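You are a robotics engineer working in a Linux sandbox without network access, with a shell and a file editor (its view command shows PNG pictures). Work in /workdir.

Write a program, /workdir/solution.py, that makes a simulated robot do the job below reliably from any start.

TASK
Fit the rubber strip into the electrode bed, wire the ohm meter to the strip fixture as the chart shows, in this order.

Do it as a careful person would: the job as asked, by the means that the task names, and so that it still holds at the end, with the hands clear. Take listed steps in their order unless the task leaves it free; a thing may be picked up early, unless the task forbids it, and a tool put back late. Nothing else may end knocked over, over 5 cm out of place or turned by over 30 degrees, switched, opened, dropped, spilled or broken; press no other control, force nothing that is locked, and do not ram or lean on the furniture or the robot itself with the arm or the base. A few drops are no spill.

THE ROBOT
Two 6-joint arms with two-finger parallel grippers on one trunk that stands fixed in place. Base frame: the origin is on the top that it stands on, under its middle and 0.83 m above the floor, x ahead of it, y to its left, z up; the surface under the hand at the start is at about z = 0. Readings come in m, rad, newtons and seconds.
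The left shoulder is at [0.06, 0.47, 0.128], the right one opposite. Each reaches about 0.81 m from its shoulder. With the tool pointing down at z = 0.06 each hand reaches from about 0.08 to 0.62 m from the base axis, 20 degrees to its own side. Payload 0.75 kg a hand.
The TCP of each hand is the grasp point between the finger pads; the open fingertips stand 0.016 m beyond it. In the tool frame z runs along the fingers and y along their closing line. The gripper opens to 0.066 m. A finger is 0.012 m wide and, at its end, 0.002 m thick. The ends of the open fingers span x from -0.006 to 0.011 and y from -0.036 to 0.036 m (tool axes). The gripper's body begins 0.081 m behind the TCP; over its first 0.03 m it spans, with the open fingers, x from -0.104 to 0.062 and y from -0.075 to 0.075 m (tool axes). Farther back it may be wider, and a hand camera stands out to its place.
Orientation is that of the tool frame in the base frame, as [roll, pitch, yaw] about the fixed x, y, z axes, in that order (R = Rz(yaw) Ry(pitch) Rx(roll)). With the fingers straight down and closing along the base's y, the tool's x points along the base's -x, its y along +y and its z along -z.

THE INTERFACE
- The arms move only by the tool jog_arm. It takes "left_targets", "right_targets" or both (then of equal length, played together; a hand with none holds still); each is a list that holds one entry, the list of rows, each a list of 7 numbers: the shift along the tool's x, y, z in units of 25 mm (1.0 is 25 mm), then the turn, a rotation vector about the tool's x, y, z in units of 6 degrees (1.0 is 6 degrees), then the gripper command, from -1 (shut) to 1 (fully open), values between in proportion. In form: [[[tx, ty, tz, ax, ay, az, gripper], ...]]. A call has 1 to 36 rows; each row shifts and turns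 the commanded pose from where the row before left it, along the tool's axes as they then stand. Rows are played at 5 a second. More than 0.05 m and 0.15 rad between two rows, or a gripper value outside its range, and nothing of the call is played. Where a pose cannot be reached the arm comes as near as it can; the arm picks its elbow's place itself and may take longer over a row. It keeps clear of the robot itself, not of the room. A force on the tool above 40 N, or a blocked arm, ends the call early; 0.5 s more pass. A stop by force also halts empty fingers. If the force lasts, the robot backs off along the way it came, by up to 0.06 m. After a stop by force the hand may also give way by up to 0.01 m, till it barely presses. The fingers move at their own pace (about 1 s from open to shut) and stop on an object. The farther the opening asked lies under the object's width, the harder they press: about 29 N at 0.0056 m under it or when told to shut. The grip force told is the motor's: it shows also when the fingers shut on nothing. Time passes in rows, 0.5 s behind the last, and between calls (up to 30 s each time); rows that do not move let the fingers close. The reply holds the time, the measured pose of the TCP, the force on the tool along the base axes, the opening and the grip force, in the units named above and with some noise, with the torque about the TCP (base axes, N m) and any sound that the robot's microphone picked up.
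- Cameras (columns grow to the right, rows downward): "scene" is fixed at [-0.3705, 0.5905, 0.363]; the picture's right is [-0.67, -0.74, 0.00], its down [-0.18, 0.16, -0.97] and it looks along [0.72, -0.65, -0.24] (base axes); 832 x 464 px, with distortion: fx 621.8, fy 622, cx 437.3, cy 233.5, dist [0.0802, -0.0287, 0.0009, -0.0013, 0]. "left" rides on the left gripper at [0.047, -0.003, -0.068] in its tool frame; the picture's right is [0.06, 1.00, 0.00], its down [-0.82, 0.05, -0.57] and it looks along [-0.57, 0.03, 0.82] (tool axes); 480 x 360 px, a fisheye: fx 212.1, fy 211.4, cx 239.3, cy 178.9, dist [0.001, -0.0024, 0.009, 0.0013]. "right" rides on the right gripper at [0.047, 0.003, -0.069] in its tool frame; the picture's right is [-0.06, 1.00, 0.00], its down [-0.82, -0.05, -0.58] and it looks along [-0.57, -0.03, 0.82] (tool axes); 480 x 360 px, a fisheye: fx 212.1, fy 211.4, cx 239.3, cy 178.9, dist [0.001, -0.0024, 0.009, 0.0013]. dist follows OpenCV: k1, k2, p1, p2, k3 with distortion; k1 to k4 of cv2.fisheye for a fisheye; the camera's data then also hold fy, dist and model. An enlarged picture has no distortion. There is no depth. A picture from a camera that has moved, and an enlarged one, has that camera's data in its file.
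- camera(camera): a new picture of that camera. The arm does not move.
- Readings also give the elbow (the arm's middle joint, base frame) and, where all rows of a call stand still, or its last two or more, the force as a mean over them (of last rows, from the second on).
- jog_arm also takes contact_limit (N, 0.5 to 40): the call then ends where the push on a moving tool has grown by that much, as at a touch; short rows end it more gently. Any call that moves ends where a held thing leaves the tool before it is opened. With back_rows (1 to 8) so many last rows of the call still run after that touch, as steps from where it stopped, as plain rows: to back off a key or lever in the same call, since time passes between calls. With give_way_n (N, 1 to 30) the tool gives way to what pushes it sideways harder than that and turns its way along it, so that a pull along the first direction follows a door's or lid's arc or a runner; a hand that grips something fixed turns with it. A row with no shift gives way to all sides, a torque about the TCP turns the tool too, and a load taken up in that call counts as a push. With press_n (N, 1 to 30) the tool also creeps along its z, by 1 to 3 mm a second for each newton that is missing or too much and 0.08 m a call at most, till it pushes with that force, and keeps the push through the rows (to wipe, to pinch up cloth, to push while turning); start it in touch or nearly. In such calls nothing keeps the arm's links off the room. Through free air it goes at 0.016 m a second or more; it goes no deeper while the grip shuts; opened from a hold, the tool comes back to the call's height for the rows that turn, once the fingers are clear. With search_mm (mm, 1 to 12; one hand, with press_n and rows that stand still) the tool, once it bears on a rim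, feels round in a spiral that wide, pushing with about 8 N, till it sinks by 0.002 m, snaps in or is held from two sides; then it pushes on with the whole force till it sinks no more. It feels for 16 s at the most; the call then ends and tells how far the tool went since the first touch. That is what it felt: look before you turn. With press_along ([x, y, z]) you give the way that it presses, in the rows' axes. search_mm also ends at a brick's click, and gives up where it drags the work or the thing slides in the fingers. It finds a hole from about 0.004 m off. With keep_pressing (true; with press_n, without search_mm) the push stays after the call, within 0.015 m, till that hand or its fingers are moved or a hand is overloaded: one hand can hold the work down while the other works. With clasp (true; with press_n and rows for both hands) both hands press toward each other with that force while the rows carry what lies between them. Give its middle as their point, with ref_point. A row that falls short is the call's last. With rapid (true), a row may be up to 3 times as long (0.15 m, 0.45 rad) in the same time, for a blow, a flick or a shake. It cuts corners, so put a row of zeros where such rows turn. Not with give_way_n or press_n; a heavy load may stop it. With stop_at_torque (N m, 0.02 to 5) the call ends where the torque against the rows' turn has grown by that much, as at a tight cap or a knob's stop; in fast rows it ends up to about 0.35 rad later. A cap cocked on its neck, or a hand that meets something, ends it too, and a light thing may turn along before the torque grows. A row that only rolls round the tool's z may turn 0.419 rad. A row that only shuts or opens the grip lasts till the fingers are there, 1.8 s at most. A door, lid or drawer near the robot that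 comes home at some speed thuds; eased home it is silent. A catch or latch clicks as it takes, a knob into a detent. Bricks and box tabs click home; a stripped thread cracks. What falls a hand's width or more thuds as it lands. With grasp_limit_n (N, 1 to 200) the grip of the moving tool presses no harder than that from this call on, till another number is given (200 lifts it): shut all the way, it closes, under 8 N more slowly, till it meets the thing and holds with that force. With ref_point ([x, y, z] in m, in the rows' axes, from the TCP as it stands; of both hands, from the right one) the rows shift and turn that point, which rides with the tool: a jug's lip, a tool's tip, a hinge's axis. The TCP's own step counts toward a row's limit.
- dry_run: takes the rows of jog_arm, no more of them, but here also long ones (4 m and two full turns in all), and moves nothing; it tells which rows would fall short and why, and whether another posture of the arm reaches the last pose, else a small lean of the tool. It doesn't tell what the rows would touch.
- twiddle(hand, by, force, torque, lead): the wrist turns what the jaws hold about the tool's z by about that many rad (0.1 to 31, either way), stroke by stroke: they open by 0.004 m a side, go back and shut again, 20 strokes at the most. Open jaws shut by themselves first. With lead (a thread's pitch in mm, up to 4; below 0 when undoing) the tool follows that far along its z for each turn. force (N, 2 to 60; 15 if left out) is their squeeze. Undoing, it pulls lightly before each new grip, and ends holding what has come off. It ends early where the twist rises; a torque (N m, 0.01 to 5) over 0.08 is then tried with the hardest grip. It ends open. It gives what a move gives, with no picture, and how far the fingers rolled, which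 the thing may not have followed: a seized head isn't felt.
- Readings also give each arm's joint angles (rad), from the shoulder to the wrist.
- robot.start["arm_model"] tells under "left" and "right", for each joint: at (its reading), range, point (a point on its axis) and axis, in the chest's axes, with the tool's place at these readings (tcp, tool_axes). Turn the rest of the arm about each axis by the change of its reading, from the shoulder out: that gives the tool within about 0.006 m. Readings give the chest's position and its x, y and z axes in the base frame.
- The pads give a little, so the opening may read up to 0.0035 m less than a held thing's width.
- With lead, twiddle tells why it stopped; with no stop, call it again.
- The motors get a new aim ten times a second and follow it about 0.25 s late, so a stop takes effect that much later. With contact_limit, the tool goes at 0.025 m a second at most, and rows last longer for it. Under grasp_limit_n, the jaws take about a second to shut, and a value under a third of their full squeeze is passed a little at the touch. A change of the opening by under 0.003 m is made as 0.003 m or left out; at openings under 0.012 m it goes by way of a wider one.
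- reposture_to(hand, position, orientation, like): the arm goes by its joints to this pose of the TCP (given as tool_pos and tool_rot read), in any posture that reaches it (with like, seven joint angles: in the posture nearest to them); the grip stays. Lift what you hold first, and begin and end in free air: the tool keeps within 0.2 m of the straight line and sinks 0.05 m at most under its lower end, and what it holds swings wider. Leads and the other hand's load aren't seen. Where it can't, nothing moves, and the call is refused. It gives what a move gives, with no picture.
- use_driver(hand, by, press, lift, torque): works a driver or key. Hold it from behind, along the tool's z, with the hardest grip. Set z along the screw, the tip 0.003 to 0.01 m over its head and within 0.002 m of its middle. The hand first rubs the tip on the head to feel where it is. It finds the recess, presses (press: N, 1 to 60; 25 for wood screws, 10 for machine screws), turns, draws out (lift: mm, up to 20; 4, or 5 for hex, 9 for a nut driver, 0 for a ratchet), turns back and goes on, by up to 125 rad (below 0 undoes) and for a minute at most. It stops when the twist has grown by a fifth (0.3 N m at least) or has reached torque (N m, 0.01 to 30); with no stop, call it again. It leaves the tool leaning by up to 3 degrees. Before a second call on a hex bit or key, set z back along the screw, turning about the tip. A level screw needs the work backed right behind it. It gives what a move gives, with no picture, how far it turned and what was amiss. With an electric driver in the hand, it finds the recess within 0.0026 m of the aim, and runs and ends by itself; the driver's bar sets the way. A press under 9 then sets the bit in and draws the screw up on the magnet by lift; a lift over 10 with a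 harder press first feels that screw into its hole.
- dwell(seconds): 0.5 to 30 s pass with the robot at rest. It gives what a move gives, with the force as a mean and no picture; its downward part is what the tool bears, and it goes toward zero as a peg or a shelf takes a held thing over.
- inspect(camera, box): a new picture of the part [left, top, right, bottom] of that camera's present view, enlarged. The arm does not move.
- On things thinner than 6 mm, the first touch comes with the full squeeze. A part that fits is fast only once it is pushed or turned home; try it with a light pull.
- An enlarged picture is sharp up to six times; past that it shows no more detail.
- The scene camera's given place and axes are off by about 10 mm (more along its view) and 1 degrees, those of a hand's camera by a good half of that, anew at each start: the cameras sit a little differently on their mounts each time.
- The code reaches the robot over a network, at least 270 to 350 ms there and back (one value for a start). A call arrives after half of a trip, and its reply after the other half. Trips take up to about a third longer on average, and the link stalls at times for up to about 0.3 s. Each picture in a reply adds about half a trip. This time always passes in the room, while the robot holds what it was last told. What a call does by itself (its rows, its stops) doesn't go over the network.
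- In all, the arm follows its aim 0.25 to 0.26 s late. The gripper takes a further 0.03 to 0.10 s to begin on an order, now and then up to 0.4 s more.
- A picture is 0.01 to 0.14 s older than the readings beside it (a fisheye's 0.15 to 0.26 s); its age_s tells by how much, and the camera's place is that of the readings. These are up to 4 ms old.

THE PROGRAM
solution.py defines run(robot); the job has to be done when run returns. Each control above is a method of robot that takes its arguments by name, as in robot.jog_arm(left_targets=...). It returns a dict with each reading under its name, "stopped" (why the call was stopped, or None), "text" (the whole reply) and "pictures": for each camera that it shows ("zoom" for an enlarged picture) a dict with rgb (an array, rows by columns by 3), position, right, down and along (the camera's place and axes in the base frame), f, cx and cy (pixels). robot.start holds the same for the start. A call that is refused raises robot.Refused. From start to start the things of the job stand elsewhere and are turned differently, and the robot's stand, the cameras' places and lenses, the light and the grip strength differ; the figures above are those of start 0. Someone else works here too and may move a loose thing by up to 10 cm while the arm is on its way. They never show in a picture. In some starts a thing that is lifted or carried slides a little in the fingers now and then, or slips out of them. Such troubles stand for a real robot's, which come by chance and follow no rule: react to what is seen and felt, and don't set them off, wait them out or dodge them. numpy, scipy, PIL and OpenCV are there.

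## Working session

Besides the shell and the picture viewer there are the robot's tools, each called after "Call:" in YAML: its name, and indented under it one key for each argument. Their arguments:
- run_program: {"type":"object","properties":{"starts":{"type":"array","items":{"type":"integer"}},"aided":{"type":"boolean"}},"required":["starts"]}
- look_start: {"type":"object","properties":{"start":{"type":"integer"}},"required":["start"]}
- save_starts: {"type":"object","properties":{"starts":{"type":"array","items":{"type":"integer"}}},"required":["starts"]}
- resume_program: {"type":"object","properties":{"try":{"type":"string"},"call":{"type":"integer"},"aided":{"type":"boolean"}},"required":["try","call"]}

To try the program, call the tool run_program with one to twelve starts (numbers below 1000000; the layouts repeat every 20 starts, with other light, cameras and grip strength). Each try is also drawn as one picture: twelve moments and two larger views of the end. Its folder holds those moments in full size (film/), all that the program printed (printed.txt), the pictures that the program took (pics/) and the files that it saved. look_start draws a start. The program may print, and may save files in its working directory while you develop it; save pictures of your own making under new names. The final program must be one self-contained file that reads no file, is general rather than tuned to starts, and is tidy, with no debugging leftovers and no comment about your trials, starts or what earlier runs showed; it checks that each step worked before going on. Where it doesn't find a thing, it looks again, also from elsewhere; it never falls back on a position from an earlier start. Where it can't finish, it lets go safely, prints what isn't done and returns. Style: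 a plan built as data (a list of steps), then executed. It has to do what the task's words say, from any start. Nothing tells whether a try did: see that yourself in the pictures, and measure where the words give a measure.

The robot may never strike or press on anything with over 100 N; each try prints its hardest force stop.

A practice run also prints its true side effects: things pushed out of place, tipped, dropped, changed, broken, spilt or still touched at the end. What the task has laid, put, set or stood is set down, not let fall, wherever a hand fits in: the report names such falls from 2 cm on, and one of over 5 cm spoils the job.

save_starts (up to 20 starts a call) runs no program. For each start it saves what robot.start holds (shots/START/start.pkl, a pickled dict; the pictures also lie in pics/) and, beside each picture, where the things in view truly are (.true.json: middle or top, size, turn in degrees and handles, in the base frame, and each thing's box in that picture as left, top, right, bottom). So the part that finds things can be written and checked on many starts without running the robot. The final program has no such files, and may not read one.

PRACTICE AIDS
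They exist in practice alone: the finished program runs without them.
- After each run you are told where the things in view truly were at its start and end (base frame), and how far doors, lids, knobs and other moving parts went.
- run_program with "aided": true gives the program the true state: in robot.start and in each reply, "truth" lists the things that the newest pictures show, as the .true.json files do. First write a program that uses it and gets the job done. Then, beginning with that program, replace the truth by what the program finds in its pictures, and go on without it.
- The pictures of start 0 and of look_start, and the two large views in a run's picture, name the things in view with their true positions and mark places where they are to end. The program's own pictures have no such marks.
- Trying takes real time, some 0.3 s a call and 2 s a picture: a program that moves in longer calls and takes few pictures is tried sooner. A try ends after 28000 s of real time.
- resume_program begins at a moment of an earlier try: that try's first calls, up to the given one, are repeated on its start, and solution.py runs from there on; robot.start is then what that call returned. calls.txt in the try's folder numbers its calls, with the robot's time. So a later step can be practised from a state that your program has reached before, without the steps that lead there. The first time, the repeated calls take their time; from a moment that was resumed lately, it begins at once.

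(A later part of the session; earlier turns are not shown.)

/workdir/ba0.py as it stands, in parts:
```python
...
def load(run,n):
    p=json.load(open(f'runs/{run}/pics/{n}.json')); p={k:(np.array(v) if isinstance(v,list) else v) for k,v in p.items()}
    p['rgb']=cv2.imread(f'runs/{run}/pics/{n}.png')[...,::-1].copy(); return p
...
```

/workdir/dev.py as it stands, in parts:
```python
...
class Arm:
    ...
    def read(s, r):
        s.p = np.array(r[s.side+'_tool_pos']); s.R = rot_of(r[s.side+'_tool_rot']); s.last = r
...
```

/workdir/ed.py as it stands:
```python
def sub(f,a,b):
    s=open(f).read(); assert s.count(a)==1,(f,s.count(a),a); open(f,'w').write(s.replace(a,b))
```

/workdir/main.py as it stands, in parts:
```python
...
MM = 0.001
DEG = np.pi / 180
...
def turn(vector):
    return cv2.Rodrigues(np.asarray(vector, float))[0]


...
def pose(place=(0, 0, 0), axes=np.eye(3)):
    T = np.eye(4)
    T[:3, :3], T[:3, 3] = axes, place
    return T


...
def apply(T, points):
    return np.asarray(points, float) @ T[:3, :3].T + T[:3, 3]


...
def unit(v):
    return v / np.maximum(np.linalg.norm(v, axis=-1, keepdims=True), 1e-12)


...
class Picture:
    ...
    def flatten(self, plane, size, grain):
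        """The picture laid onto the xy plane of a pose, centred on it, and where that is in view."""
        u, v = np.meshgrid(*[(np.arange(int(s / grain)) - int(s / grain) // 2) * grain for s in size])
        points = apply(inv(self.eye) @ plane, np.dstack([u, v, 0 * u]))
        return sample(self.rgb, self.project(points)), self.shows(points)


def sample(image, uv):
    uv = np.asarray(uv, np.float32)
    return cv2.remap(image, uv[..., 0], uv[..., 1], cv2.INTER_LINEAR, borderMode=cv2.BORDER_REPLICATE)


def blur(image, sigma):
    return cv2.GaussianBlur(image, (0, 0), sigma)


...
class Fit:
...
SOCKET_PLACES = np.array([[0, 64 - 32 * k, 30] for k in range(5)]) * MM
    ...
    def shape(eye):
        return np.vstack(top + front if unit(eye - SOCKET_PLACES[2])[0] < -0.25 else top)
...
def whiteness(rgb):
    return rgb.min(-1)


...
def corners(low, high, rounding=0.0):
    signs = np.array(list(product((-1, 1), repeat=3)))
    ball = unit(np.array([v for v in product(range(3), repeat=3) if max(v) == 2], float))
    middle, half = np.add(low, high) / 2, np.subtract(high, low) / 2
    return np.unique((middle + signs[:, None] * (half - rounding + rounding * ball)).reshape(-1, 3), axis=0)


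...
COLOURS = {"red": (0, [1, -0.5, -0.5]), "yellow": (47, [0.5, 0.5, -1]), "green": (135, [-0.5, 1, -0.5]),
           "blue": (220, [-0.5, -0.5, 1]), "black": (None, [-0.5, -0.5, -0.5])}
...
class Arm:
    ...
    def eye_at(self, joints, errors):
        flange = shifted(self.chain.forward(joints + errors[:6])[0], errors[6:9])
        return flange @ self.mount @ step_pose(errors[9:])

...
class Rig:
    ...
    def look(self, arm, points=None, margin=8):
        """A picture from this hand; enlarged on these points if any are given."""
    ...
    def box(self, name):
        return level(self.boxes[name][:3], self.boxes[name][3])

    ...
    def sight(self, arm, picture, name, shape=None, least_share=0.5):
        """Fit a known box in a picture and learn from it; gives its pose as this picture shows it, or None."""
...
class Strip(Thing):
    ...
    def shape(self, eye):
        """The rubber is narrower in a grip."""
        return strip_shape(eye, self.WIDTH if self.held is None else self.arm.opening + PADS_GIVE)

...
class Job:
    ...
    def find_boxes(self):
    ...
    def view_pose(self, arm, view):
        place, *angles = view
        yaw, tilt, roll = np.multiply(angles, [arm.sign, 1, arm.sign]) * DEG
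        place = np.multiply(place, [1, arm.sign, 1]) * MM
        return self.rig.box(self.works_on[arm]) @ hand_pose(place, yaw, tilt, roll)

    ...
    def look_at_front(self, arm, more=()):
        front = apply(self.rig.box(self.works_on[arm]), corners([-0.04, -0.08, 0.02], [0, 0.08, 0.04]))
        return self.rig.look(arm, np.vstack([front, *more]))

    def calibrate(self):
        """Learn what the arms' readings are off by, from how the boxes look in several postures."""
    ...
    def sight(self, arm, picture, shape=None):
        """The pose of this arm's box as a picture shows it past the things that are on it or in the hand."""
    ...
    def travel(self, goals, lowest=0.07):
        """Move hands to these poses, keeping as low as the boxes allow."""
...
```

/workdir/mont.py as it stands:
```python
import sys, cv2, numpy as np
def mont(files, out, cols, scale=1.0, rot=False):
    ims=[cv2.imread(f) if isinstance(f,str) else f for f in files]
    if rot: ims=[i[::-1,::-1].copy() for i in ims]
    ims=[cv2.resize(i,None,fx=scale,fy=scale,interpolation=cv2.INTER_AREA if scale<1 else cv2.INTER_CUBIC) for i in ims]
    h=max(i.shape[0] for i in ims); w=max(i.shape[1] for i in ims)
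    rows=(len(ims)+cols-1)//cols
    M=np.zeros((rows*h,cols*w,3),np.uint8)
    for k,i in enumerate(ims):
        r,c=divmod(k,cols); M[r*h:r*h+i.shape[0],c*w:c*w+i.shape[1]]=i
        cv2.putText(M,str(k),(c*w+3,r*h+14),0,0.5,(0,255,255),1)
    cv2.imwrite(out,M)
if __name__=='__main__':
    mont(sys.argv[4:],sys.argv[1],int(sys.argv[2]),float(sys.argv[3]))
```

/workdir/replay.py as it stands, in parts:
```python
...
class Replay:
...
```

View /workdir/v/a.png

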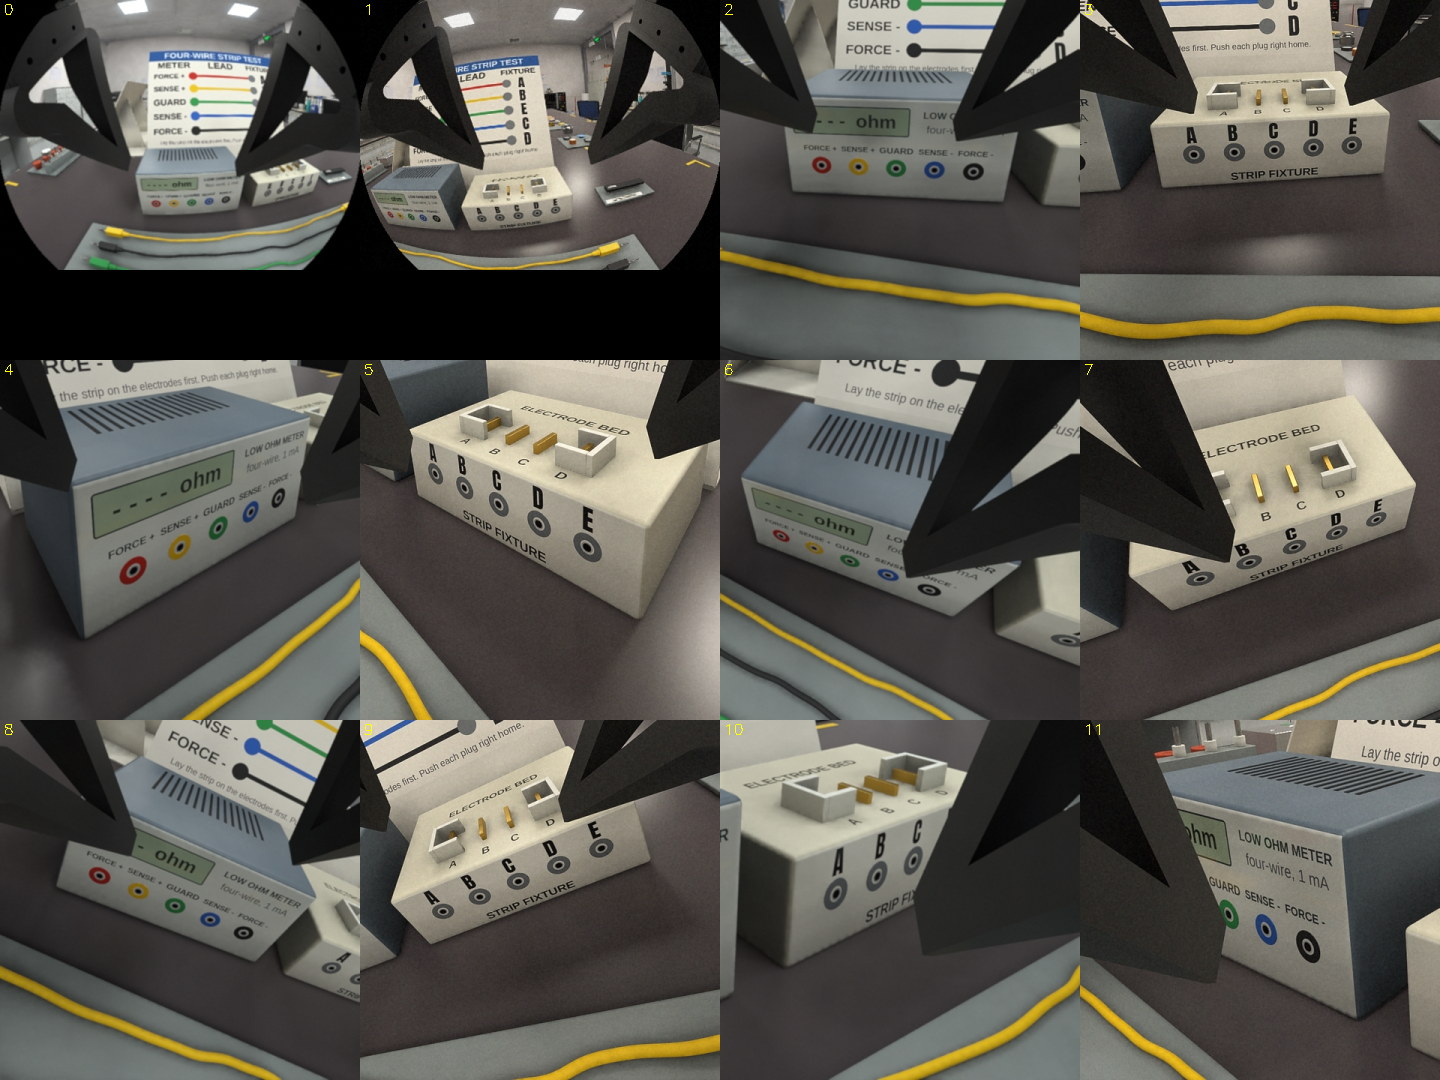

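```bash
cd /workdir && python3 - <<'E'
import json,glob
for s in range(20):
    seen={}
    for f in glob.glob(f'shots/{s}/pics/*.true.json'):
        d=json.load(open(f)); d=d if isinstance(d,list) else d.get('things',d)
        for t in d: seen.setdefault(t['name'],t)
    if s==0: print(list(seen)); 
    print(s,*[(n,t.get('centre',t.get('top')),t.get('yaw'),t.get('size') if s==0 else '') for n,t in seen.items() if any(w in n for w in('chart','bed','meter','fixture','card'))])
E
```

```text
['rubber strip', 'electrode bed', 'blue lead', 'blue plug', 'red lead', 'red plug', 'green lead', 'green plug', 'black lead', 'black plug', 'yellow lead', 'yellow plug']
0 ('electrode bed', [0.387, -0.06, 0.067], -90.0, [0.102, 0.022])
1 ('electrode bed', [0.337, -0.11, 0.067], -90.0, '')
2 ('electrode bed', [0.387, -0.11, 0.067], -90.0, '')
3 ('electrode bed', [0.338, -0.012, 0.067], -90.0, '')
4 ('electrode bed', [0.387, -0.06, 0.067], -90.0, '')
5 ('electrode bed', [0.387, -0.16, 0.067], -90.0, '')
6 ('electrode bed', [0.387, -0.16, 0.067], -90.0, '')
7 ('electrode bed', [0.386, -0.157, 0.067], -89.0, '')
8 ('electrode bed', [0.387, -0.06, 0.067], -90.0, '')
9 ('electrode bed', [0.387, -0.06, 0.067], -90.0, '')
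10 ('electrode bed', [0.387, -0.06, 0.067], -90.0, '')
11 ('electrode bed', [0.337, -0.06, 0.067], -90.0, '')
12 ('electrode bed', [0.387, -0.06, 0.067], -90.0, '')
13 ('electrode bed', [0.337, -0.11, 0.067], -90.0, '')
14 ('electrode bed', [0.337, -0.01, 0.067], -90.0, '')
15 ('electrode bed', [0.385, -0.056, 0.067], -89.0, '')
16 ('electrode bed', [0.337, -0.11, 0.067], -90.0, '')
17 ('electrode bed', [0.387, -0.116, 0.067], -94.0, '')
18 ('electrode bed', [0.387, -0.16, 0.067], -90.0, '')
19 ('electrode bed', [0.337, 0.04, 0.067], -90.0, '')
```

```bash
cd /workdir && mkdir -p chart && cat > t_chart0.py <<'E'
import sys, glob, os, pickle, main as M, numpy as np
from replay import Replay, End
for run in sys.argv[1:]:
    run=os.path.basename(run); robot=Replay(run); job=M.Job(robot); pics={}; look=job.rig.look
    def l(arm,*a,**k):
        p=look(arm,*a,**k); pics[robot.n]=(arm,p); return p
    job.rig.look=l
    job.find_boxes(); job.calibrate()
    for arm,p in pics.values(): p.eye=arm.eye_at(p.joints,arm.errors)
    out={n:p for n,(a,p) in pics.items() if n in(3,5,7,8)}
    pickle.dump((out,job.rig.box('fixture'),job.rig.box('meter')),open(f'chart/{run}.pkl','wb'))
E
ls -d runs/026_* runs/030_* runs/031_* | xargs -n 15 -P 2 python3 t_chart0.py
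cat > t_chart1.py <<'E'
import glob,pickle,main as M,numpy as np
from mont import mont
ims=[]
for f in sorted(glob.glob('chart/03*.pkl'),key=lambda f:int(f[-7:-4])%20):
    pics,fx,me=pickle.load(open(f,'rb'))
    plane=fx@M.pose([.2,.06,.18],M.turn(M.Y*15*M.DEG)@np.array([-M.Y,-M.Z,M.X]).T)
    flat,seen=pics[5].flatten(plane,(.5,.36),.0015); ims.append(np.uint8(flat[...,::-1]))
mont(ims,'v/a.png',5,0.9)
E
python3 t_chart1.py
```

```text
(no output)
```

View /workdir/v/a.png

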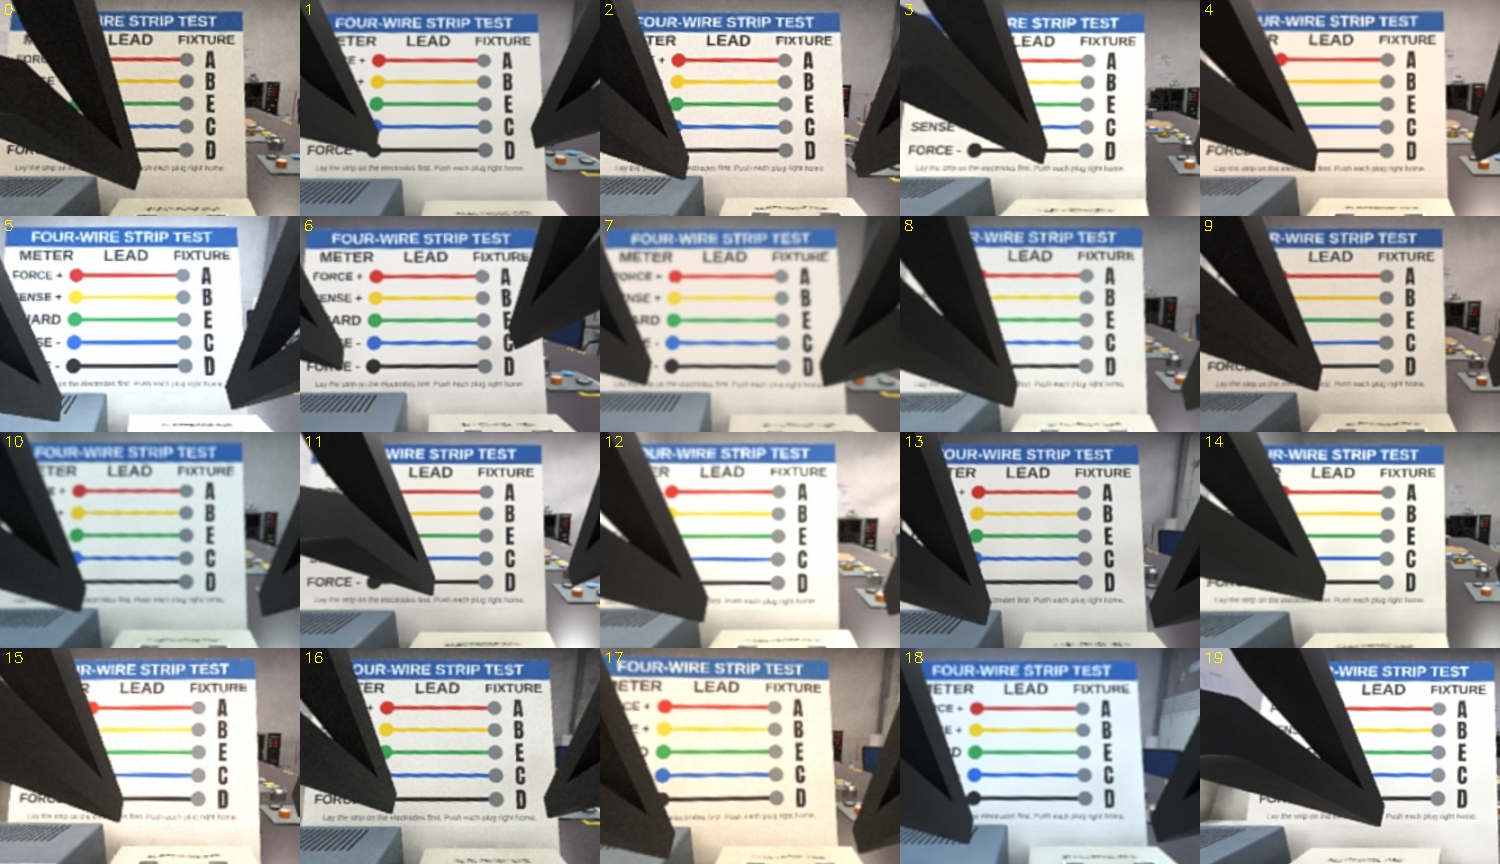

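```bash
cd /workdir && cat > x_chart.py <<'E'
import sys; sys.path.insert(0,'/workdir')
import main as M, numpy as np, pickle
from dev import Rec
def run(robot):
    job=M.Job(robot); rig=job.rig; job.find_boxes(); job.calibrate(); out=[]
    face=M.pose([.2,0,.17],M.turn(M.Y*15*M.DEG))
    for view in [([-70,20,120],0,45,0),([-60,-10,130],-10,45,0),([-70,50,130],-5,50,0)]:
        job.travel({arm:job.view_pose(arm,view) for arm in rig.arms})
        chart=rig.look(rig.right,M.apply(rig.box('fixture')@face,M.corners([0,-.15,-.11],[0,.15,.11])))
        fronts=[job.look_at_front(arm) for arm in rig.arms]
        boxes=[job.sight(arm,p) for arm,p in zip(rig.arms,fronts)]
        out.append((chart,fronts,boxes))
    for c,f,b in out:
        for p in [c,*f]: p.rgb=None
    pickle.dump(out,open('chart.pkl','wb'))
E
cp x_chart.py solution.py
```

```text
(no output)
```

Call:
run_program:
  starts: [405,407,410,414,417,419]
  aided: true

```text
start 405: the program ran to its end; ended at 45 s after 32 calls; force stops 0; side effects: none; picture: runs/032_start405/film.png
truly, at the start (base frame, m): rubber strip middle [0.396, -0.38, 0.019], turned -99.0 degrees; electrode bed top [0.387, -0.16, 0.067], turned -90.0 degrees; blue lead middle [0.159, 0.027, 0.011]; blue plug middle [0.172, 0.266, 0.014], turned -3.0 degrees; blue plug middle [0.146, -0.211, 0.014], turned -3.0 degrees; red lead middle [0.191, 0.025, 0.011]; red plug middle [0.204, 0.264, 0.014], turned -3.0 degrees; red plug middle [0.177, -0.213, 0.014], turned -3.0 degrees; green lead middle [0.223, 0.024, 0.011]; green plug middle [0.236, 0.262, 0.014], turned -3.0 degrees; green plug middle [0.209, -0.215, 0.014], turned -3.0 degrees; black lead middle [0.255, 0.022, 0.011]; black plug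 middle [0.268, 0.26, 0.014], turned -3.0 degrees; black plug middle [0.241, -0.217, 0.014], turned -3.0 degrees; yellow lead middle [0.287, 0.02, 0.011]; yellow plug middle [0.3, 0.259, 0.014], turned -3.0 degrees
truly, at the end (base frame, m): rubber strip middle [0.396, -0.38, 0.019], turned -99.0 degrees; electrode bed top [0.387, -0.16, 0.067], turned -90.0 degrees; blue lead middle [0.159, 0.027, 0.011]; blue plug middle [0.172, 0.266, 0.014], turned -3.0 degrees; blue plug middle [0.146, -0.211, 0.014], turned -3.0 degrees; red lead middle [0.191, 0.025, 0.011]; red plug middle [0.204, 0.264, 0.014], turned -3.0 degrees; red plug middle [0.177, -0.213, 0.014], turned -3.0 degrees; green lead middle [0.223, 0.024, 0.011]; green plug middle [0.236, 0.262, 0.014], turned -3.0 degrees; green plug middle [0.209, -0.215, 0.014], turned -3.0 degrees; black lead middle [0.255, 0.022, 0.011]; black plug middle [0.268, 0.26, 0.014], turned -3.0 degrees; black plug middle [0.241, -0.217, 0.014], turned -3.0 degrees; yellow lead middle [0.287, 0.02, 0.011]; yellow plug middle [0.3, 0.259, 0.014], turned -3.0 degrees

start 407: the program ran to its end; ended at 45 s after 32 calls; force stops 0; side effects: none; picture: runs/032_start407/film.png
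truly, at the start (base frame, m): rubber strip middle [0.376, -0.401, 0.019], turned -117.0 degrees; electrode bed top [0.386, -0.157, 0.067], turned -89.0 degrees; blue lead middle [0.173, 0.038, 0.011]; blue plug middle [0.162, 0.277, 0.014], turned 3.0 degrees; blue plug middle [0.183, -0.201, 0.014], turned 3.0 degrees; red lead middle [0.204, 0.039, 0.011]; red plug middle [0.194, 0.278, 0.014], turned 3.0 degrees; red plug middle [0.215, -0.199, 0.014], turned 3.0 degrees; green lead middle [0.236, 0.041, 0.011]; green plug middle [0.226, 0.28, 0.014], turned 3.0 degrees; green plug middle [0.247, -0.198, 0.014], turned 3.0 degrees; black lead middle [0.268, 0.042, 0.011]; black plug middle [0.258, 0.281, 0.014], turned 3.0 degrees; black plug middle [0.279, -0.197, 0.014], turned 3.0 degrees; yellow lead middle [0.3, 0.044, 0.011]; yellow plug middle [0.29, 0.282, 0.014], turned 3.0 degrees
truly, at the end (base frame, m): rubber strip middle [0.376, -0.401, 0.019], turned -117.0 degrees; electrode bed top [0.386, -0.157, 0.067], turned -89.0 degrees; blue lead middle [0.173, 0.038, 0.011]; blue plug middle [0.162, 0.277, 0.014], turned 3.0 degrees; blue plug middle [0.183, -0.201, 0.014], turned 3.0 degrees; red lead middle [0.204, 0.039, 0.011]; red plug middle [0.194, 0.278, 0.014], turned 3.0 degrees; red plug middle [0.215, -0.199, 0.014], turned 3.0 degrees; green lead middle [0.236, 0.041, 0.011]; green plug middle [0.226, 0.28, 0.014], turned 3.0 degrees; green plug middle [0.247, -0.198, 0.014], turned 3.0 degrees; black lead middle [0.268, 0.042, 0.011]; black plug middle [0.258, 0.281, 0.014], turned 3.0 degrees; black plug middle [0.279, -0.197, 0.014], turned 3.0 degrees; yellow lead middle [0.3, 0.044, 0.011]; yellow plug middle [0.29, 0.282, 0.014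], turned 3.0 degrees

start 410: the program ran to its end; ended at 42 s after 32 calls; force stops 0; side effects: none; picture: runs/032_start410/film.png
truly, at the start (base frame, m): rubber strip middle [0.409, -0.277, 0.019], turned -80.0 degrees; electrode bed top [0.387, -0.06, 0.067], turned -90.0 degrees; blue lead middle [0.149, 0.059, 0.011]; blue plug middle [0.138, 0.297, 0.014], turned 3.0 degrees; blue plug middle [0.159, -0.18, 0.014], turned 3.0 degrees; red lead middle [0.18, 0.06, 0.011]; red plug middle [0.169, 0.299, 0.014], turned 3.0 degrees; red plug middle [0.191, -0.179, 0.014], turned 3.0 degrees; green lead middle [0.212, 0.062, 0.011]; green plug middle [0.201, 0.3, 0.014], turned 3.0 degrees; green plug middle [0.223, -0.177, 0.014], turned 3.0 degrees; black lead middle [0.244, 0.063, 0.011]; black plug middle [0.233, 0.302, 0.014], turned 3.0 degrees; black plug middle [0.255, -0.176, 0.014], turned 3.0 degrees; yellow lead middle [0.276, 0.064, 0.011]; yellow plug middle [0.265, 0.303, 0.014], turned 3.0 degrees
truly, at the end (base frame, m): rubber strip middle [0.409, -0.277, 0.019], turned -80.0 degrees; electrode bed top [0.387, -0.06, 0.067], turned -90.0 degrees; blue lead middle [0.149, 0.059, 0.011]; blue plug middle [0.138, 0.297, 0.014], turned 3.0 degrees; blue plug middle [0.159, -0.18, 0.014], turned 3.0 degrees; red lead middle [0.18, 0.06, 0.011]; red plug middle [0.169, 0.299, 0.014], turned 3.0 degrees; green lead middle [0.212, 0.062, 0.011]; green plug middle [0.201, 0.3, 0.014], turned 3.0 degrees; black lead middle [0.244, 0.063, 0.011]; black plug middle [0.233, 0.302, 0.014], turned 3.0 degrees; black plug middle [0.255, -0.176, 0.014], turned 3.0 degrees; yellow lead middle [0.276, 0.064, 0.011]; yellow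 plug middle [0.265, 0.303, 0.014], turned 3.0 degrees; yellow plug middle [0.287, -0.174, 0.014], turned 3.0 degrees; ohm meter middle [0.412, 0.16, 0.048], turned -90.0 degrees

start 414: the program ran to its end; ended at 45 s after 32 calls; force stops 0; side effects: none; picture: runs/032_start414/film.png
truly, at the start (base frame, m): rubber strip middle [0.359, -0.191, 0.019], turned -98.0 degrees; electrode bed top [0.337, -0.01, 0.067], turned -90.0 degrees; blue lead middle [0.116, -0.005, 0.011]; blue plug middle [0.109, 0.234, 0.014], turned 2.0 degrees; blue plug middle [0.123, -0.244, 0.014], turned 2.0 degrees; red lead middle [0.148, -0.004, 0.011]; red plug middle [0.141, 0.235, 0.014], turned 2.0 degrees; red plug middle [0.155, -0.243, 0.014], turned 2.0 degrees; green lead middle [0.18, -0.003, 0.011]; green plug middle [0.173, 0.236, 0.014], turned 2.0 degrees; green plug middle [0.187, -0.242, 0.014], turned 2.0 degrees; black lead middle [0.212, -0.002, 0.011]; black plug middle [0.205, 0.237, 0.014], turned 2.0 degrees; black plug middle [0.219, -0.241, 0.014], turned 2.0 degrees; yellow lead middle [0.244, -0.001, 0.011]; yellow plug middle [0.237, 0.238, 0.014], turned 2.0 degrees
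truly, at the end (base frame, m): rubber strip middle [0.359, -0.191, 0.019], turned -98.0 degrees; electrode bed top [0.337, -0.01, 0.067], turned -90.0 degrees; blue lead middle [0.116, -0.005, 0.011]; blue plug middle [0.109, 0.234, 0.014], turned 2.0 degrees; blue plug middle [0.123, -0.244, 0.014], turned 2.0 degrees; red lead middle [0.148, -0.004, 0.011]; red plug middle [0.141, 0.235, 0.014], turned 2.0 degrees; red plug middle [0.155, -0.243, 0.014], turned 2.0 degrees; green lead middle [0.18, -0.003, 0.011]; green plug middle [0.173, 0.236, 0.014], turned 2.0 degrees; green plug middle [0.187, -0.242, 0.014], turned 2.0 degrees; black lead middle [0.212, -0.002, 0.011]; black plug middle [0.205, 0.237, 0.014], turned 2.0 degrees; black plug middle [0.219, -0.241, 0.014], turned 2.0 degrees; yellow lead middle [0.244, -0.001, 0.011]; yellow plug middle [0.237, 0.238, 0.014], turned 2.0 degrees

start 417: the program ran to its end; ended at 44 s after 32 calls; force stops 0; side effects: none; picture: runs/032_start417/film.png
truly, at the start (base frame, m): rubber strip middle [0.381, -0.306, 0.019], turned -106.0 degrees; electrode bed top [0.387, -0.116, 0.067], turned -94.0 degrees; blue lead middle [0.142, -0.011, 0.011]; blue plug middle [0.13, 0.228, 0.014], turned 3.0 degrees; blue plug middle [0.155, -0.249, 0.014], turned 3.0 degrees; red lead middle [0.174, -0.009, 0.011]; red plug middle [0.162, 0.23, 0.014], turned 3.0 degrees; red plug middle [0.187, -0.248, 0.014], turned 3.0 degrees; green lead middle [0.206, -0.007, 0.011]; green plug middle [0.194, 0.231, 0.014], turned 3.0 degrees; green plug middle [0.219, -0.246, 0.014], turned 3.0 degrees; black lead middle [0.238, -0.006, 0.011]; black plug middle [0.226, 0.233, 0.014], turned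 3.0 degrees; black plug middle [0.251, -0.244, 0.014], turned 3.0 degrees; yellow lead middle [0.27, -0.004, 0.011]; yellow plug middle [0.258, 0.235, 0.014], turned 3.0 degrees
truly, at the end (base frame, m): rubber strip middle [0.381, -0.306, 0.019], turned -106.0 degrees; electrode bed top [0.387, -0.116, 0.067], turned -94.0 degrees; blue lead middle [0.142, -0.011, 0.011]; blue plug middle [0.13, 0.228, 0.014], turned 3.0 degrees; red lead middle [0.174, -0.009, 0.011]; green lead middle [0.206, -0.007, 0.011]; green plug middle [0.194, 0.231, 0.014], turned 3.0 degrees; black lead middle [0.238, -0.006, 0.011]; black plug middle [0.226, 0.233, 0.014], turned 3.0 degrees; black plug middle [0.251, -0.244, 0.014], turned 3.0 degrees; yellow lead middle [0.27, -0.004, 0.011]; yellow plug middle [0.258, 0.235, 0.014], turned 3.0 degrees; yellow plug middle [0.283, -0.243, 0.014], turned 3.0 degrees; ohm meter middle [0.412, 0.11, 0.048], turned -90.0 degrees; strip fixture middle [0.412, -0.118, 0.037], turned -94.0 degrees; parts board middle [0.2, -0.008, 0.004], turned -87.0 degrees

start 419: the program ran to its end; ended at 45 s after 32 calls; force stops 0; side effects: none; picture: runs/032_start419/film.png
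truly, at the start (base frame, m): rubber strip middle [0.357, -0.181, 0.019], turned -105.0 degrees; electrode bed top [0.337, 0.04, 0.067], turned -90.0 degrees; blue lead middle [0.109, 0.077, 0.011]; blue plug middle [0.126, 0.315, 0.014], turned -4.0 degrees; blue plug middle [0.092, -0.162, 0.014], turned -4.0 degrees; red lead middle [0.141, 0.074, 0.011]; red plug middle [0.158, 0.313, 0.014], turned -4.0 degrees; red plug middle [0.124, -0.164, 0.014], turned -4.0 degrees; green lead middle [0.173, 0.072, 0.011]; green plug middle [0.19, 0.31, 0.014], turned -4.0 degrees; green plug middle [0.156, -0.166, 0.014], turned -4.0 degrees; black lead middle [0.205, 0.07, 0.011]; black plug middle [0.222, 0.308, 0.014], turned -4.0 degrees; black plug middle [0.188, -0.169, 0.014], turned -4.0 degrees; yellow lead middle [0.237, 0.067, 0.011]; yellow plug middle [0.254, 0.306, 0.014], turned -4.0 degrees
truly, at the end (base frame, m): rubber strip middle [0.357, -0.181, 0.019], turned -105.0 degrees; electrode bed top [0.337, 0.04, 0.067], turned -90.0 degrees; blue lead middle [0.109, 0.077, 0.011]; blue plug middle [0.126, 0.315, 0.014], turned -4.0 degrees; red lead middle [0.141, 0.074, 0.011]; red plug middle [0.158, 0.313, 0.014], turned -4.0 degrees; red plug middle [0.124, -0.164, 0.014], turned -4.0 degrees; green lead middle [0.173, 0.072, 0.011]; green plug middle [0.19, 0.31, 0.014], turned -4.0 degrees; green plug middle [0.156, -0.166, 0.014], turned -4.0 degrees; black lead middle [0.205, 0.07, 0.011]; black plug middle [0.222, 0.308, 0.014], turned -4.0 degrees; black plug middle [0.188, -0.169, 0.014], turned -4.0 degrees; yellow lead middle [0.237, 0.067, 0.011]; yellow plug middle [0.254, 0.306, 0.014], turned -4.0 degrees; yellow plug middle [0.22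, -0.171, 0.014], turned -4.0 degrees
```

```bash
cd /workdir && cat > p4b_chart.py <<'E'
# ---------------------------------------------------------------- the chart

CHART = pose([0.2, 0, 0.17], turn(Y * 15 * DEG))  # roughly its face, in the fixture's frame


class Mark:
    """A connected patch of print: its middle and size (m; across, down), its mean colour and its glyph."""

    def __init__(self, flat, ink, patch, grain):
        x, y, width, height = cv2.boundingRect(np.uint8(patch))
        self.size = np.array([width, height]) * grain
        self.middle = (np.array([x, y]) - np.array(ink.shape[::-1]) // 2) * grain + self.size / 2
        self.colour = flat[patch].mean(0)
        glyph = cv2.resize(ink[y:y + height, x:x + width], (10, 20), interpolation=cv2.INTER_AREA).ravel()
        self.glyph = unit(glyph - glyph.mean())


def marks_on(picture, face, size, grain):
    """What is printed on a light, upright face that looks along the -x of a pose."""
    flat, seen = picture.flatten(face @ pose(axes=UPRIGHT), size, grain)
    white = blur(whiteness(flat), 0.7)
    ink = (1 - white / (cv2.dilate(white, np.ones((25, 25))) + 1)) * seen
    _, labels, stats, _ = cv2.connectedComponentsWithStats(np.uint8(ink > 0.27))
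    return [Mark(flat, ink, labels == k, grain) for k, area in enumerate(stats[:, 4]) if k and area > 60]


def pair_up(scores):
    """For each row of scores, the column that it has in the best pairing."""
    return linear_sum_assignment(scores, maximize=True)[1]


def colour_places(samples):
    """For each colour of lead, which of five samples has it."""
    mixes = np.array([mix for _, mix in COLOURS.values()])
    return dict(zip(COLOURS, pair_up(mixes @ np.transpose(samples))))


def chart_rows(picture, face):
    """The chart's coloured bars, each with the letter at its right end."""
    marks = marks_on(picture, face, (0.36, 0.26), 1 * MM)
    bars = [mark for mark in marks if mark.size[0] > max(0.05, 2 * mark.size[1])]
    letters = [mark for mark in marks if 0.018 < mark.size[1] < 0.045 and 0.3 < mark.size[0] / mark.size[1] < 0.8]
    return [(bar, letter) for bar, letter in product(bars, letters)
            if (np.abs(letter.middle - bar.middle - [bar.size[0] / 2 + 0.03, 0]) < [0.025, 0.014]).all()]


def socket_letters(picture, box):
    """The letter over each of the fixture's sockets; None for one that can't be seen."""
    faces = [box @ pose(place + Z * 0.017) for place in SOCKET_PLACES]
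    return [max(marks_on(picture, face, (0.02, 0.016), 0.4 * MM), key=lambda mark: mark.size[1], default=None)
            for face in faces]


def chart_wiring(rows, letters):
    """For each colour of lead, the socket that bears the letter of its row; None unless all five are plain."""
    if len(rows) < len(letters) or None in letters:
        return None
    scores = np.array([[letter.glyph @ mark.glyph for _, mark in rows] for letter in letters])
    chosen = pair_up(scores)
    scores = scores[:, chosen]
    if scores.diagonal().min() < 0.6 or (scores.argmax(0) != np.arange(len(letters))).any():
        return None
    return colour_places([rows[k][0].colour for k in chosen])


E
cat > t_chart2.py <<'E'
import glob,pickle,main as M,numpy as np,sys
from mont import mont
from scipy.optimize import linear_sum_assignment
np.set_printoptions(precision=2,suppress=True,linewidth=200)
M.UPRIGHT=np.array([-M.Y,-M.Z,M.X]).T; M.linear_sum_assignment=linear_sum_assignment
exec(open('p4b_chart.py').read(),M.__dict__)
ims=[]
def test(tag,chart,front,box):
    rows=M.chart_rows(chart,box@M.CHART); L=M.socket_letters(front,box); w=M.chart_wiring(rows,L)
    ok=w and [w[c] for c in M.COLOURS]==[0,1,4,2,3]; extra=''
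    if len(rows)>=5 and None not in L:
        S=np.array([[l.glyph@m.glyph for _,m in rows] for l in L]); S=S[:,M.pair_up(S)]
        extra=f'{S.diagonal()} margin {(S.diagonal()-(S-2*np.eye(5)).max(0))}'
    print(tag,len(rows),'ok' if ok else 'WRONG' if w else 'none',extra)
if __name__=='__main__':
  for f in sorted(glob.glob('runs/032*/chart.pkl')):
    for k,(c,fr,b) in enumerate(pickle.load(open(f,'rb'))):
        for p in [c,*fr]: p.rgb=p.data['rgb'].astype(np.float32)
        test(f[14:17]+f' v{k}',c,fr[1],b[1]); ims.append(np.ascontiguousarray(c.data['rgb'][::-1,::-1,::-1]))
  mont(ims,'v/a.png',6,0.5)
  for f in sorted(glob.glob('chart/*.pkl')):
    pics,fx,me=pickle.load(open(f,'rb')); test(f[-7:-4],pics[5],pics[8],fx)
E
python3 t_chart2.py
```

```text
405 v0 5 ok [0.94 0.95 0.91 0.92 0.91] margin [0.33 0.17 0.17 0.16 0.52]
405 v1 5 ok [0.98 0.92 0.96 0.98 0.98] margin [0.47 0.08 0.2  0.17 0.53]
405 v2 5 ok [0.96 0.91 0.96 0.95 0.96] margin [0.4  0.09 0.26 0.13 0.55]
407 v0 5 ok [0.95 0.92 0.93 0.99 0.93] margin [0.44 0.08 0.16 0.19 0.69]
407 v1 5 ok [0.9  0.97 0.95 0.97 0.95] margin [0.4  0.16 0.18 0.17 0.63]
407 v2 5 ok [0.98 0.91 0.97 0.94 0.96] margin [0.43 0.09 0.29 0.12 0.6 ]
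410 v0 5 ok [0.96 0.92 0.9  0.95 0.96] margin [0.36 0.06 0.18 0.13 0.52]
410 v1 5 ok [0.95 0.95 0.93 0.97 0.98] margin [0.41 0.11 0.15 0.12 0.62]
410 v2 5 ok [0.93 0.91 0.94 0.93 0.96] margin [0.28 0.06 0.19 0.19 0.56]
414 v0 5 ok [0.94 0.91 0.95 0.91 0.95] margin [0.41 0.13 0.2  0.15 0.63]
414 v1 5 ok [0.98 0.91 0.97 0.95 0.98] margin [0.44 0.15 0.22 0.09 0.64]
414 v2 5 ok [0.98 0.93 0.91 0.94 0.99] margin [0.45 0.13 0.17 0.09 0.55]
417 v0 5 ok [0.9  0.96 0.92 0.95 0.93] margin [0.32 0.24 0.2  0.16 0.54]
417 v1 5 ok [0.87 0.95 0.94 0.94 0.97] margin [0.29 0.21 0.21 0.14 0.62]
417 v2 5 ok [0.92 0.91 0.99 0.93 0.97] margin [0.34 0.08 0.24 0.17 0.56]
419 v0 5 ok [0.95 0.96 0.93 0.92 0.96] margin [0.4  0.14 0.24 0.09 0.56]
419 v1 0 none 
419 v2 5 ok [0.84 0.91 0.96 0.88 0.94] margin [0.21 0.07 0.23 0.21 0.52]
100 5 ok [0.88 0.91 0.92 0.87 0.85] margin [0.43 0.15 0.23 0.09 0.45]
101 5 ok [0.93 0.94 0.96 0.93 0.94] margin [0.36 0.16 0.21 0.02 0.45]
103 5 ok [0.85 0.81 0.94 0.86 0.92] margin [0.46 0.13 0.29 0.07 0.6 ]
104 5 ok [0.89 0.73 0.95 0.82 0.95] margin [0.52 0.08 0.3  0.05 0.55]
106 3 none 
107 5 none [0.86 0.67 0.87 0.91 0.94] margin [ 0.39 -0.01  0.19  0.13  0.58]
108 5 none [0.9  0.66 0.9  0.77 0.88] margin [ 0.5  -0.01  0.3   0.05  0.5 ]
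109 5 ok [0.66 0.8  0.88 0.84 0.82] margin [0.11 0.12 0.24 0.08 0.42]
112 5 ok [0.9  0.83 0.9  0.77 0.92] margin [0.52 0.15 0.25 0.02 0.49]
119 5 ok [0.94 0.93 0.92 0.89 0.91] margin [0.37 0.2  0.19 0.09 0.44]
203 5 ok [0.93 0.79 0.96 0.81 0.91] margin [0.52 0.13 0.28 0.04 0.53]
207 5 none [0.84 0.63 0.81 0.82 0.84] margin [ 0.48 -0.01  0.24  0.14  0.4 ]
209 5 ok [0.88 0.83 0.93 0.83 0.94] margin [0.47 0.17 0.26 0.07 0.64]
211 5 ok [0.91 0.92 0.96 0.95 0.97] margin [0.45 0.16 0.25 0.13 0.62]
213 5 ok [0.84 0.85 0.93 0.83 0.94] margin [0.31 0.18 0.27 0.04 0.53]
214 5 ok [0.93 0.9  0.93 0.95 0.94] margin [0.44 0.19 0.21 0.14 0.53]
216 5 ok [0.71 0.72 0.86 0.85 0.91] margin [0.31 0.11 0.21 0.13 0.5 ]
219 5 ok [0.9  0.9  0.94 0.89 0.96] margin [0.41 0.12 0.24 0.04 0.57]
300 5 ok [0.89 0.78 0.89 0.81 0.91] margin [0.53 0.11 0.3  0.07 0.58]
301 5 ok [0.89 0.89 0.93 0.95 0.95] margin [0.39 0.1  0.26 0.14 0.53]
302 5 ok [0.86 0.83 0.92 0.79 0.81] margin [0.32 0.08 0.26 0.06 0.43]
304 5 ok [0.87 0.93 0.96 0.92 0.96] margin [0.39 0.15 0.28 0.13 0.62]
305 5 ok [0.91 0.77 0.9  0.67 0.92] margin [0.52 0.08 0.25 0.01 0.52]
306 5 none [0.85 0.76 0.48 0.86 0.57] margin [ 0.42  0.15 -0.04  0.03  0.34]
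308 5 ok [0.85 0.86 0.92 0.84 0.86] margin [0.42 0.17 0.3  0.03 0.53]
310 5 ok [0.81 0.73 0.86 0.79 0.86] margin [0.44 0.12 0.27 0.03 0.51]
312 5 ok [0.89 0.83 0.93 0.83 0.96] margin [0.43 0.1  0.43 0.09 0.56]
315 5 none [0.89 0.84 0.87 0.76 0.79] margin [ 0.41  0.17  0.2  -0.02  0.41]
317 5 ok [0.75 0.73 0.85 0.74 0.76] margin [0.38 0.2  0.26 0.04 0.44]
318 5 ok [0.78 0.74 0.91 0.87 0.93] margin [0.31 0.16 0.27 0.09 0.57]
```

View /workdir/v/a.png

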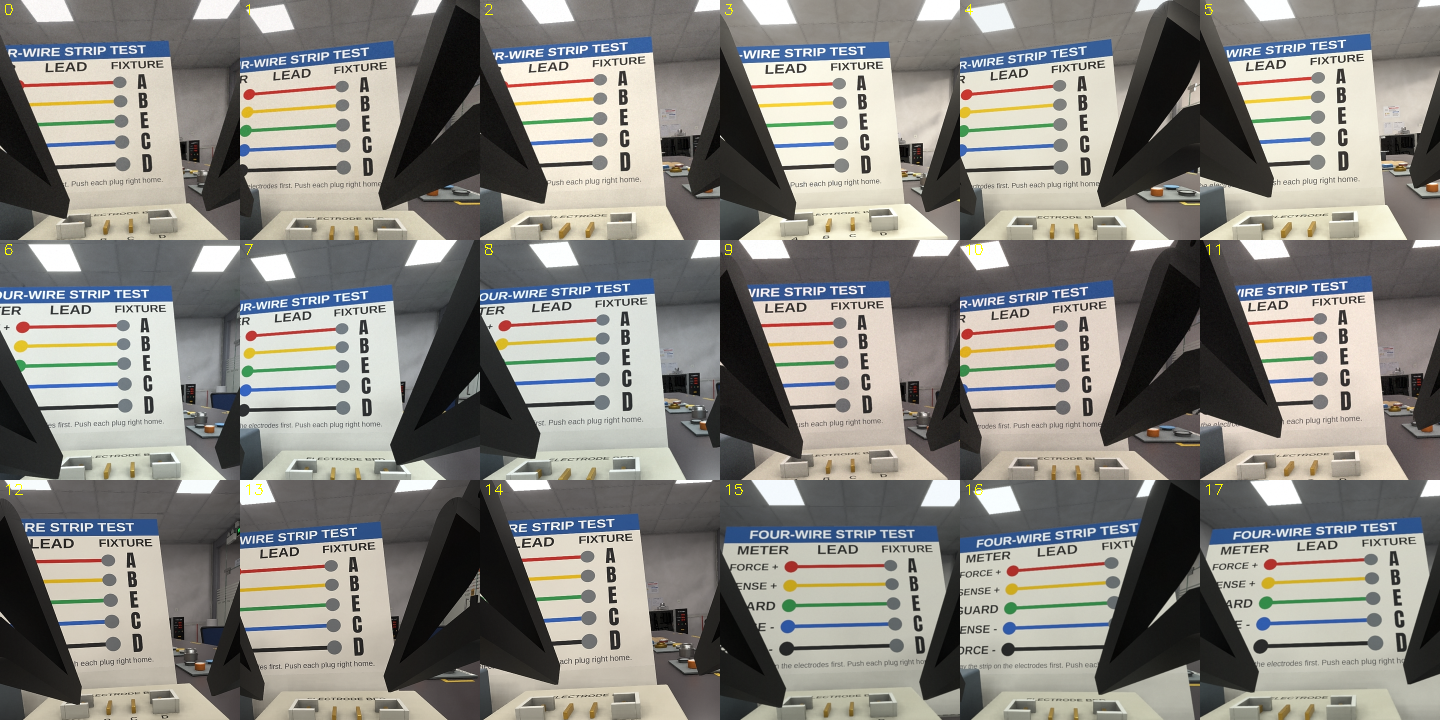

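```bash
cd /workdir && python3 - <<'E'
from ed import sub
f='p4b_chart.py'
sub(f,'''        x, y, width, height = cv2.boundingRect(np.uint8(patch))
        self.size = np.array([width, height]) * grain
        self.middle = (np.array([x, y]) - np.array(ink.shape[::-1]) // 2) * grain + self.size / 2
        self.colour = flat[patch].mean(0)
        glyph = cv2.resize(ink[y:y + height, x:x + width], (10, 20), interpolation=cv2.INTER_AREA).ravel()
        self.glyph = unit(glyph - glyph.mean())
''','''        pixels, weights = np.argwhere(patch)[:, ::-1], ink[patch]
        self.size = (np.ptp(pixels, axis=0) + 1) * grain
        self.middle = ((pixels.min(0) + pixels.max(0)) - np.array(ink.shape[::-1])) / 2 * grain
        self.colour = flat[patch].mean(0)
        centre = np.average(pixels, 0, weights)
        reach = 1.5 * np.sqrt(np.average((pixels - centre) ** 2, 0, weights))
        glyph = sample(ink, centre + reach * np.dstack(np.meshgrid(*[np.linspace(-1, 1, 20)] * 2))).ravel()
        self.glyph = unit(glyph - glyph.mean())
''')
sub(f,'''    scores = scores[:, chosen]
    if scores.diagonal().min() < 0.6 or (scores.argmax(0) != np.arange(len(letters))).any():
        return None
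''','''    own = scores[:, chosen].diagonal()
    losses = own - scores[:, chosen]
    if own.min() < 0.6 or (losses + losses.T + np.eye(len(own))).min() < 0.1:
        return None
''')
sub('t_chart2.py',"margin {(S.diagonal()-(S-2*np.eye(5)).max(0))}'","swap {((S.diagonal()-S)+(S.diagonal()-S).T+9*np.eye(5)).min():.2f}'")
E
python3 t_chart2.py | awk '{printf "%s | ", $0; if (NR%2==0) print ""}'
```

```text
405 v0 5 ok [0.99 0.99 0.99 0.98 0.97] swap 0.36 | 405 v1 5 ok [0.98 0.98 0.99 0.99 0.99] swap 0.35 | 
405 v2 5 ok [0.98 0.99 0.99 0.98 0.98] swap 0.37 | 407 v0 5 ok [0.99 0.99 0.99 0.98 0.98] swap 0.37 | 
407 v1 5 ok [0.98 0.98 0.99 0.99 0.98] swap 0.36 | 407 v2 5 ok [0.99 0.99 0.99 0.98 0.98] swap 0.37 | 
410 v0 5 ok [0.98 0.99 0.99 0.98 0.99] swap 0.36 | 410 v1 5 ok [0.98 0.98 0.98 0.99 0.99] swap 0.34 | 
410 v2 5 ok [0.96 0.97 0.97 0.96 0.98] swap 0.36 | 414 v0 5 ok [0.99 0.99 0.99 0.98 0.99] swap 0.33 | 
414 v1 5 ok [0.98 0.98 0.99 0.99 0.98] swap 0.35 | 414 v2 5 ok [0.99 0.99 0.99 0.99 0.99] swap 0.32 | 
417 v0 5 ok [0.97 0.98 0.98 0.98 0.98] swap 0.35 | 417 v1 5 ok [0.96 0.97 0.99 0.97 0.99] swap 0.36 | 
417 v2 5 ok [0.98 0.98 0.99 0.99 0.99] swap 0.35 | 419 v0 5 ok [0.96 0.96 0.97 0.96 0.98] swap 0.32 | 
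419 v1 0 none  | 419 v2 5 ok [0.9  0.92 0.95 0.92 0.94] swap 0.37 | 
100 5 ok [0.9  0.9  0.94 0.93 0.93] swap 0.41 | 101 5 ok [0.91 0.92 0.97 0.95 0.96] swap 0.31 | 
103 5 ok [0.91 0.85 0.95 0.95 0.96] swap 0.41 | 104 5 ok [0.83 0.88 0.95 0.96 0.95] swap 0.34 | 
106 3 none  | 107 5 ok [0.77 0.79 0.93 0.93 0.95] swap 0.33 | 
108 5 ok [0.8  0.72 0.91 0.92 0.9 ] swap 0.44 | 109 5 none [0.34 0.86 0.93 0.89 0.59] swap 0.32 | 
112 5 ok [0.75 0.8  0.91 0.9  0.93] swap 0.39 | 119 5 ok [0.93 0.91 0.96 0.95 0.94] swap 0.32 | 
203 5 ok [0.94 0.92 0.96 0.96 0.9 ] swap 0.36 | 207 5 ok [0.73 0.63 0.84 0.85 0.9 ] swap 0.47 | 
209 5 ok [0.82 0.87 0.96 0.97 0.92] swap 0.34 | 211 5 ok [0.91 0.93 0.97 0.97 0.97] swap 0.44 | 
213 5 ok [0.89 0.92 0.94 0.92 0.92] swap 0.37 | 214 5 ok [0.91 0.92 0.98 0.98 0.97] swap 0.39 | 
216 5 ok [0.88 0.89 0.97 0.91 0.93] swap 0.34 | 219 5 ok [0.91 0.95 0.95 0.96 0.96] swap 0.33 | 
300 5 ok [0.9  0.88 0.94 0.93 0.94] swap 0.28 | 301 5 ok [0.87 0.94 0.94 0.95 0.96] swap 0.44 | 
302 5 ok [0.86 0.84 0.93 0.91 0.92] swap 0.29 | 304 5 ok [0.85 0.91 0.96 0.95 0.92] swap 0.36 | 
305 5 ok [0.84 0.88 0.92 0.82 0.95] swap 0.34 | 306 5 none [0.85 0.8  0.2  0.95 0.11] swap 0.13 | 
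308 5 ok [0.87 0.89 0.94 0.94 0.89] swap 0.35 | 310 5 ok [0.76 0.79 0.9  0.94 0.93] swap 0.43 | 
312 5 ok [0.88 0.89 0.9  0.94 0.94] swap 0.44 | 315 5 ok [0.85 0.89 0.94 0.93 0.93] swap 0.36 | 
317 5 ok [0.83 0.82 0.93 0.95 0.92] swap 0.38 | 318 5 ok [0.76 0.79 0.93 0.93 0.91] swap 0.46 | 
```

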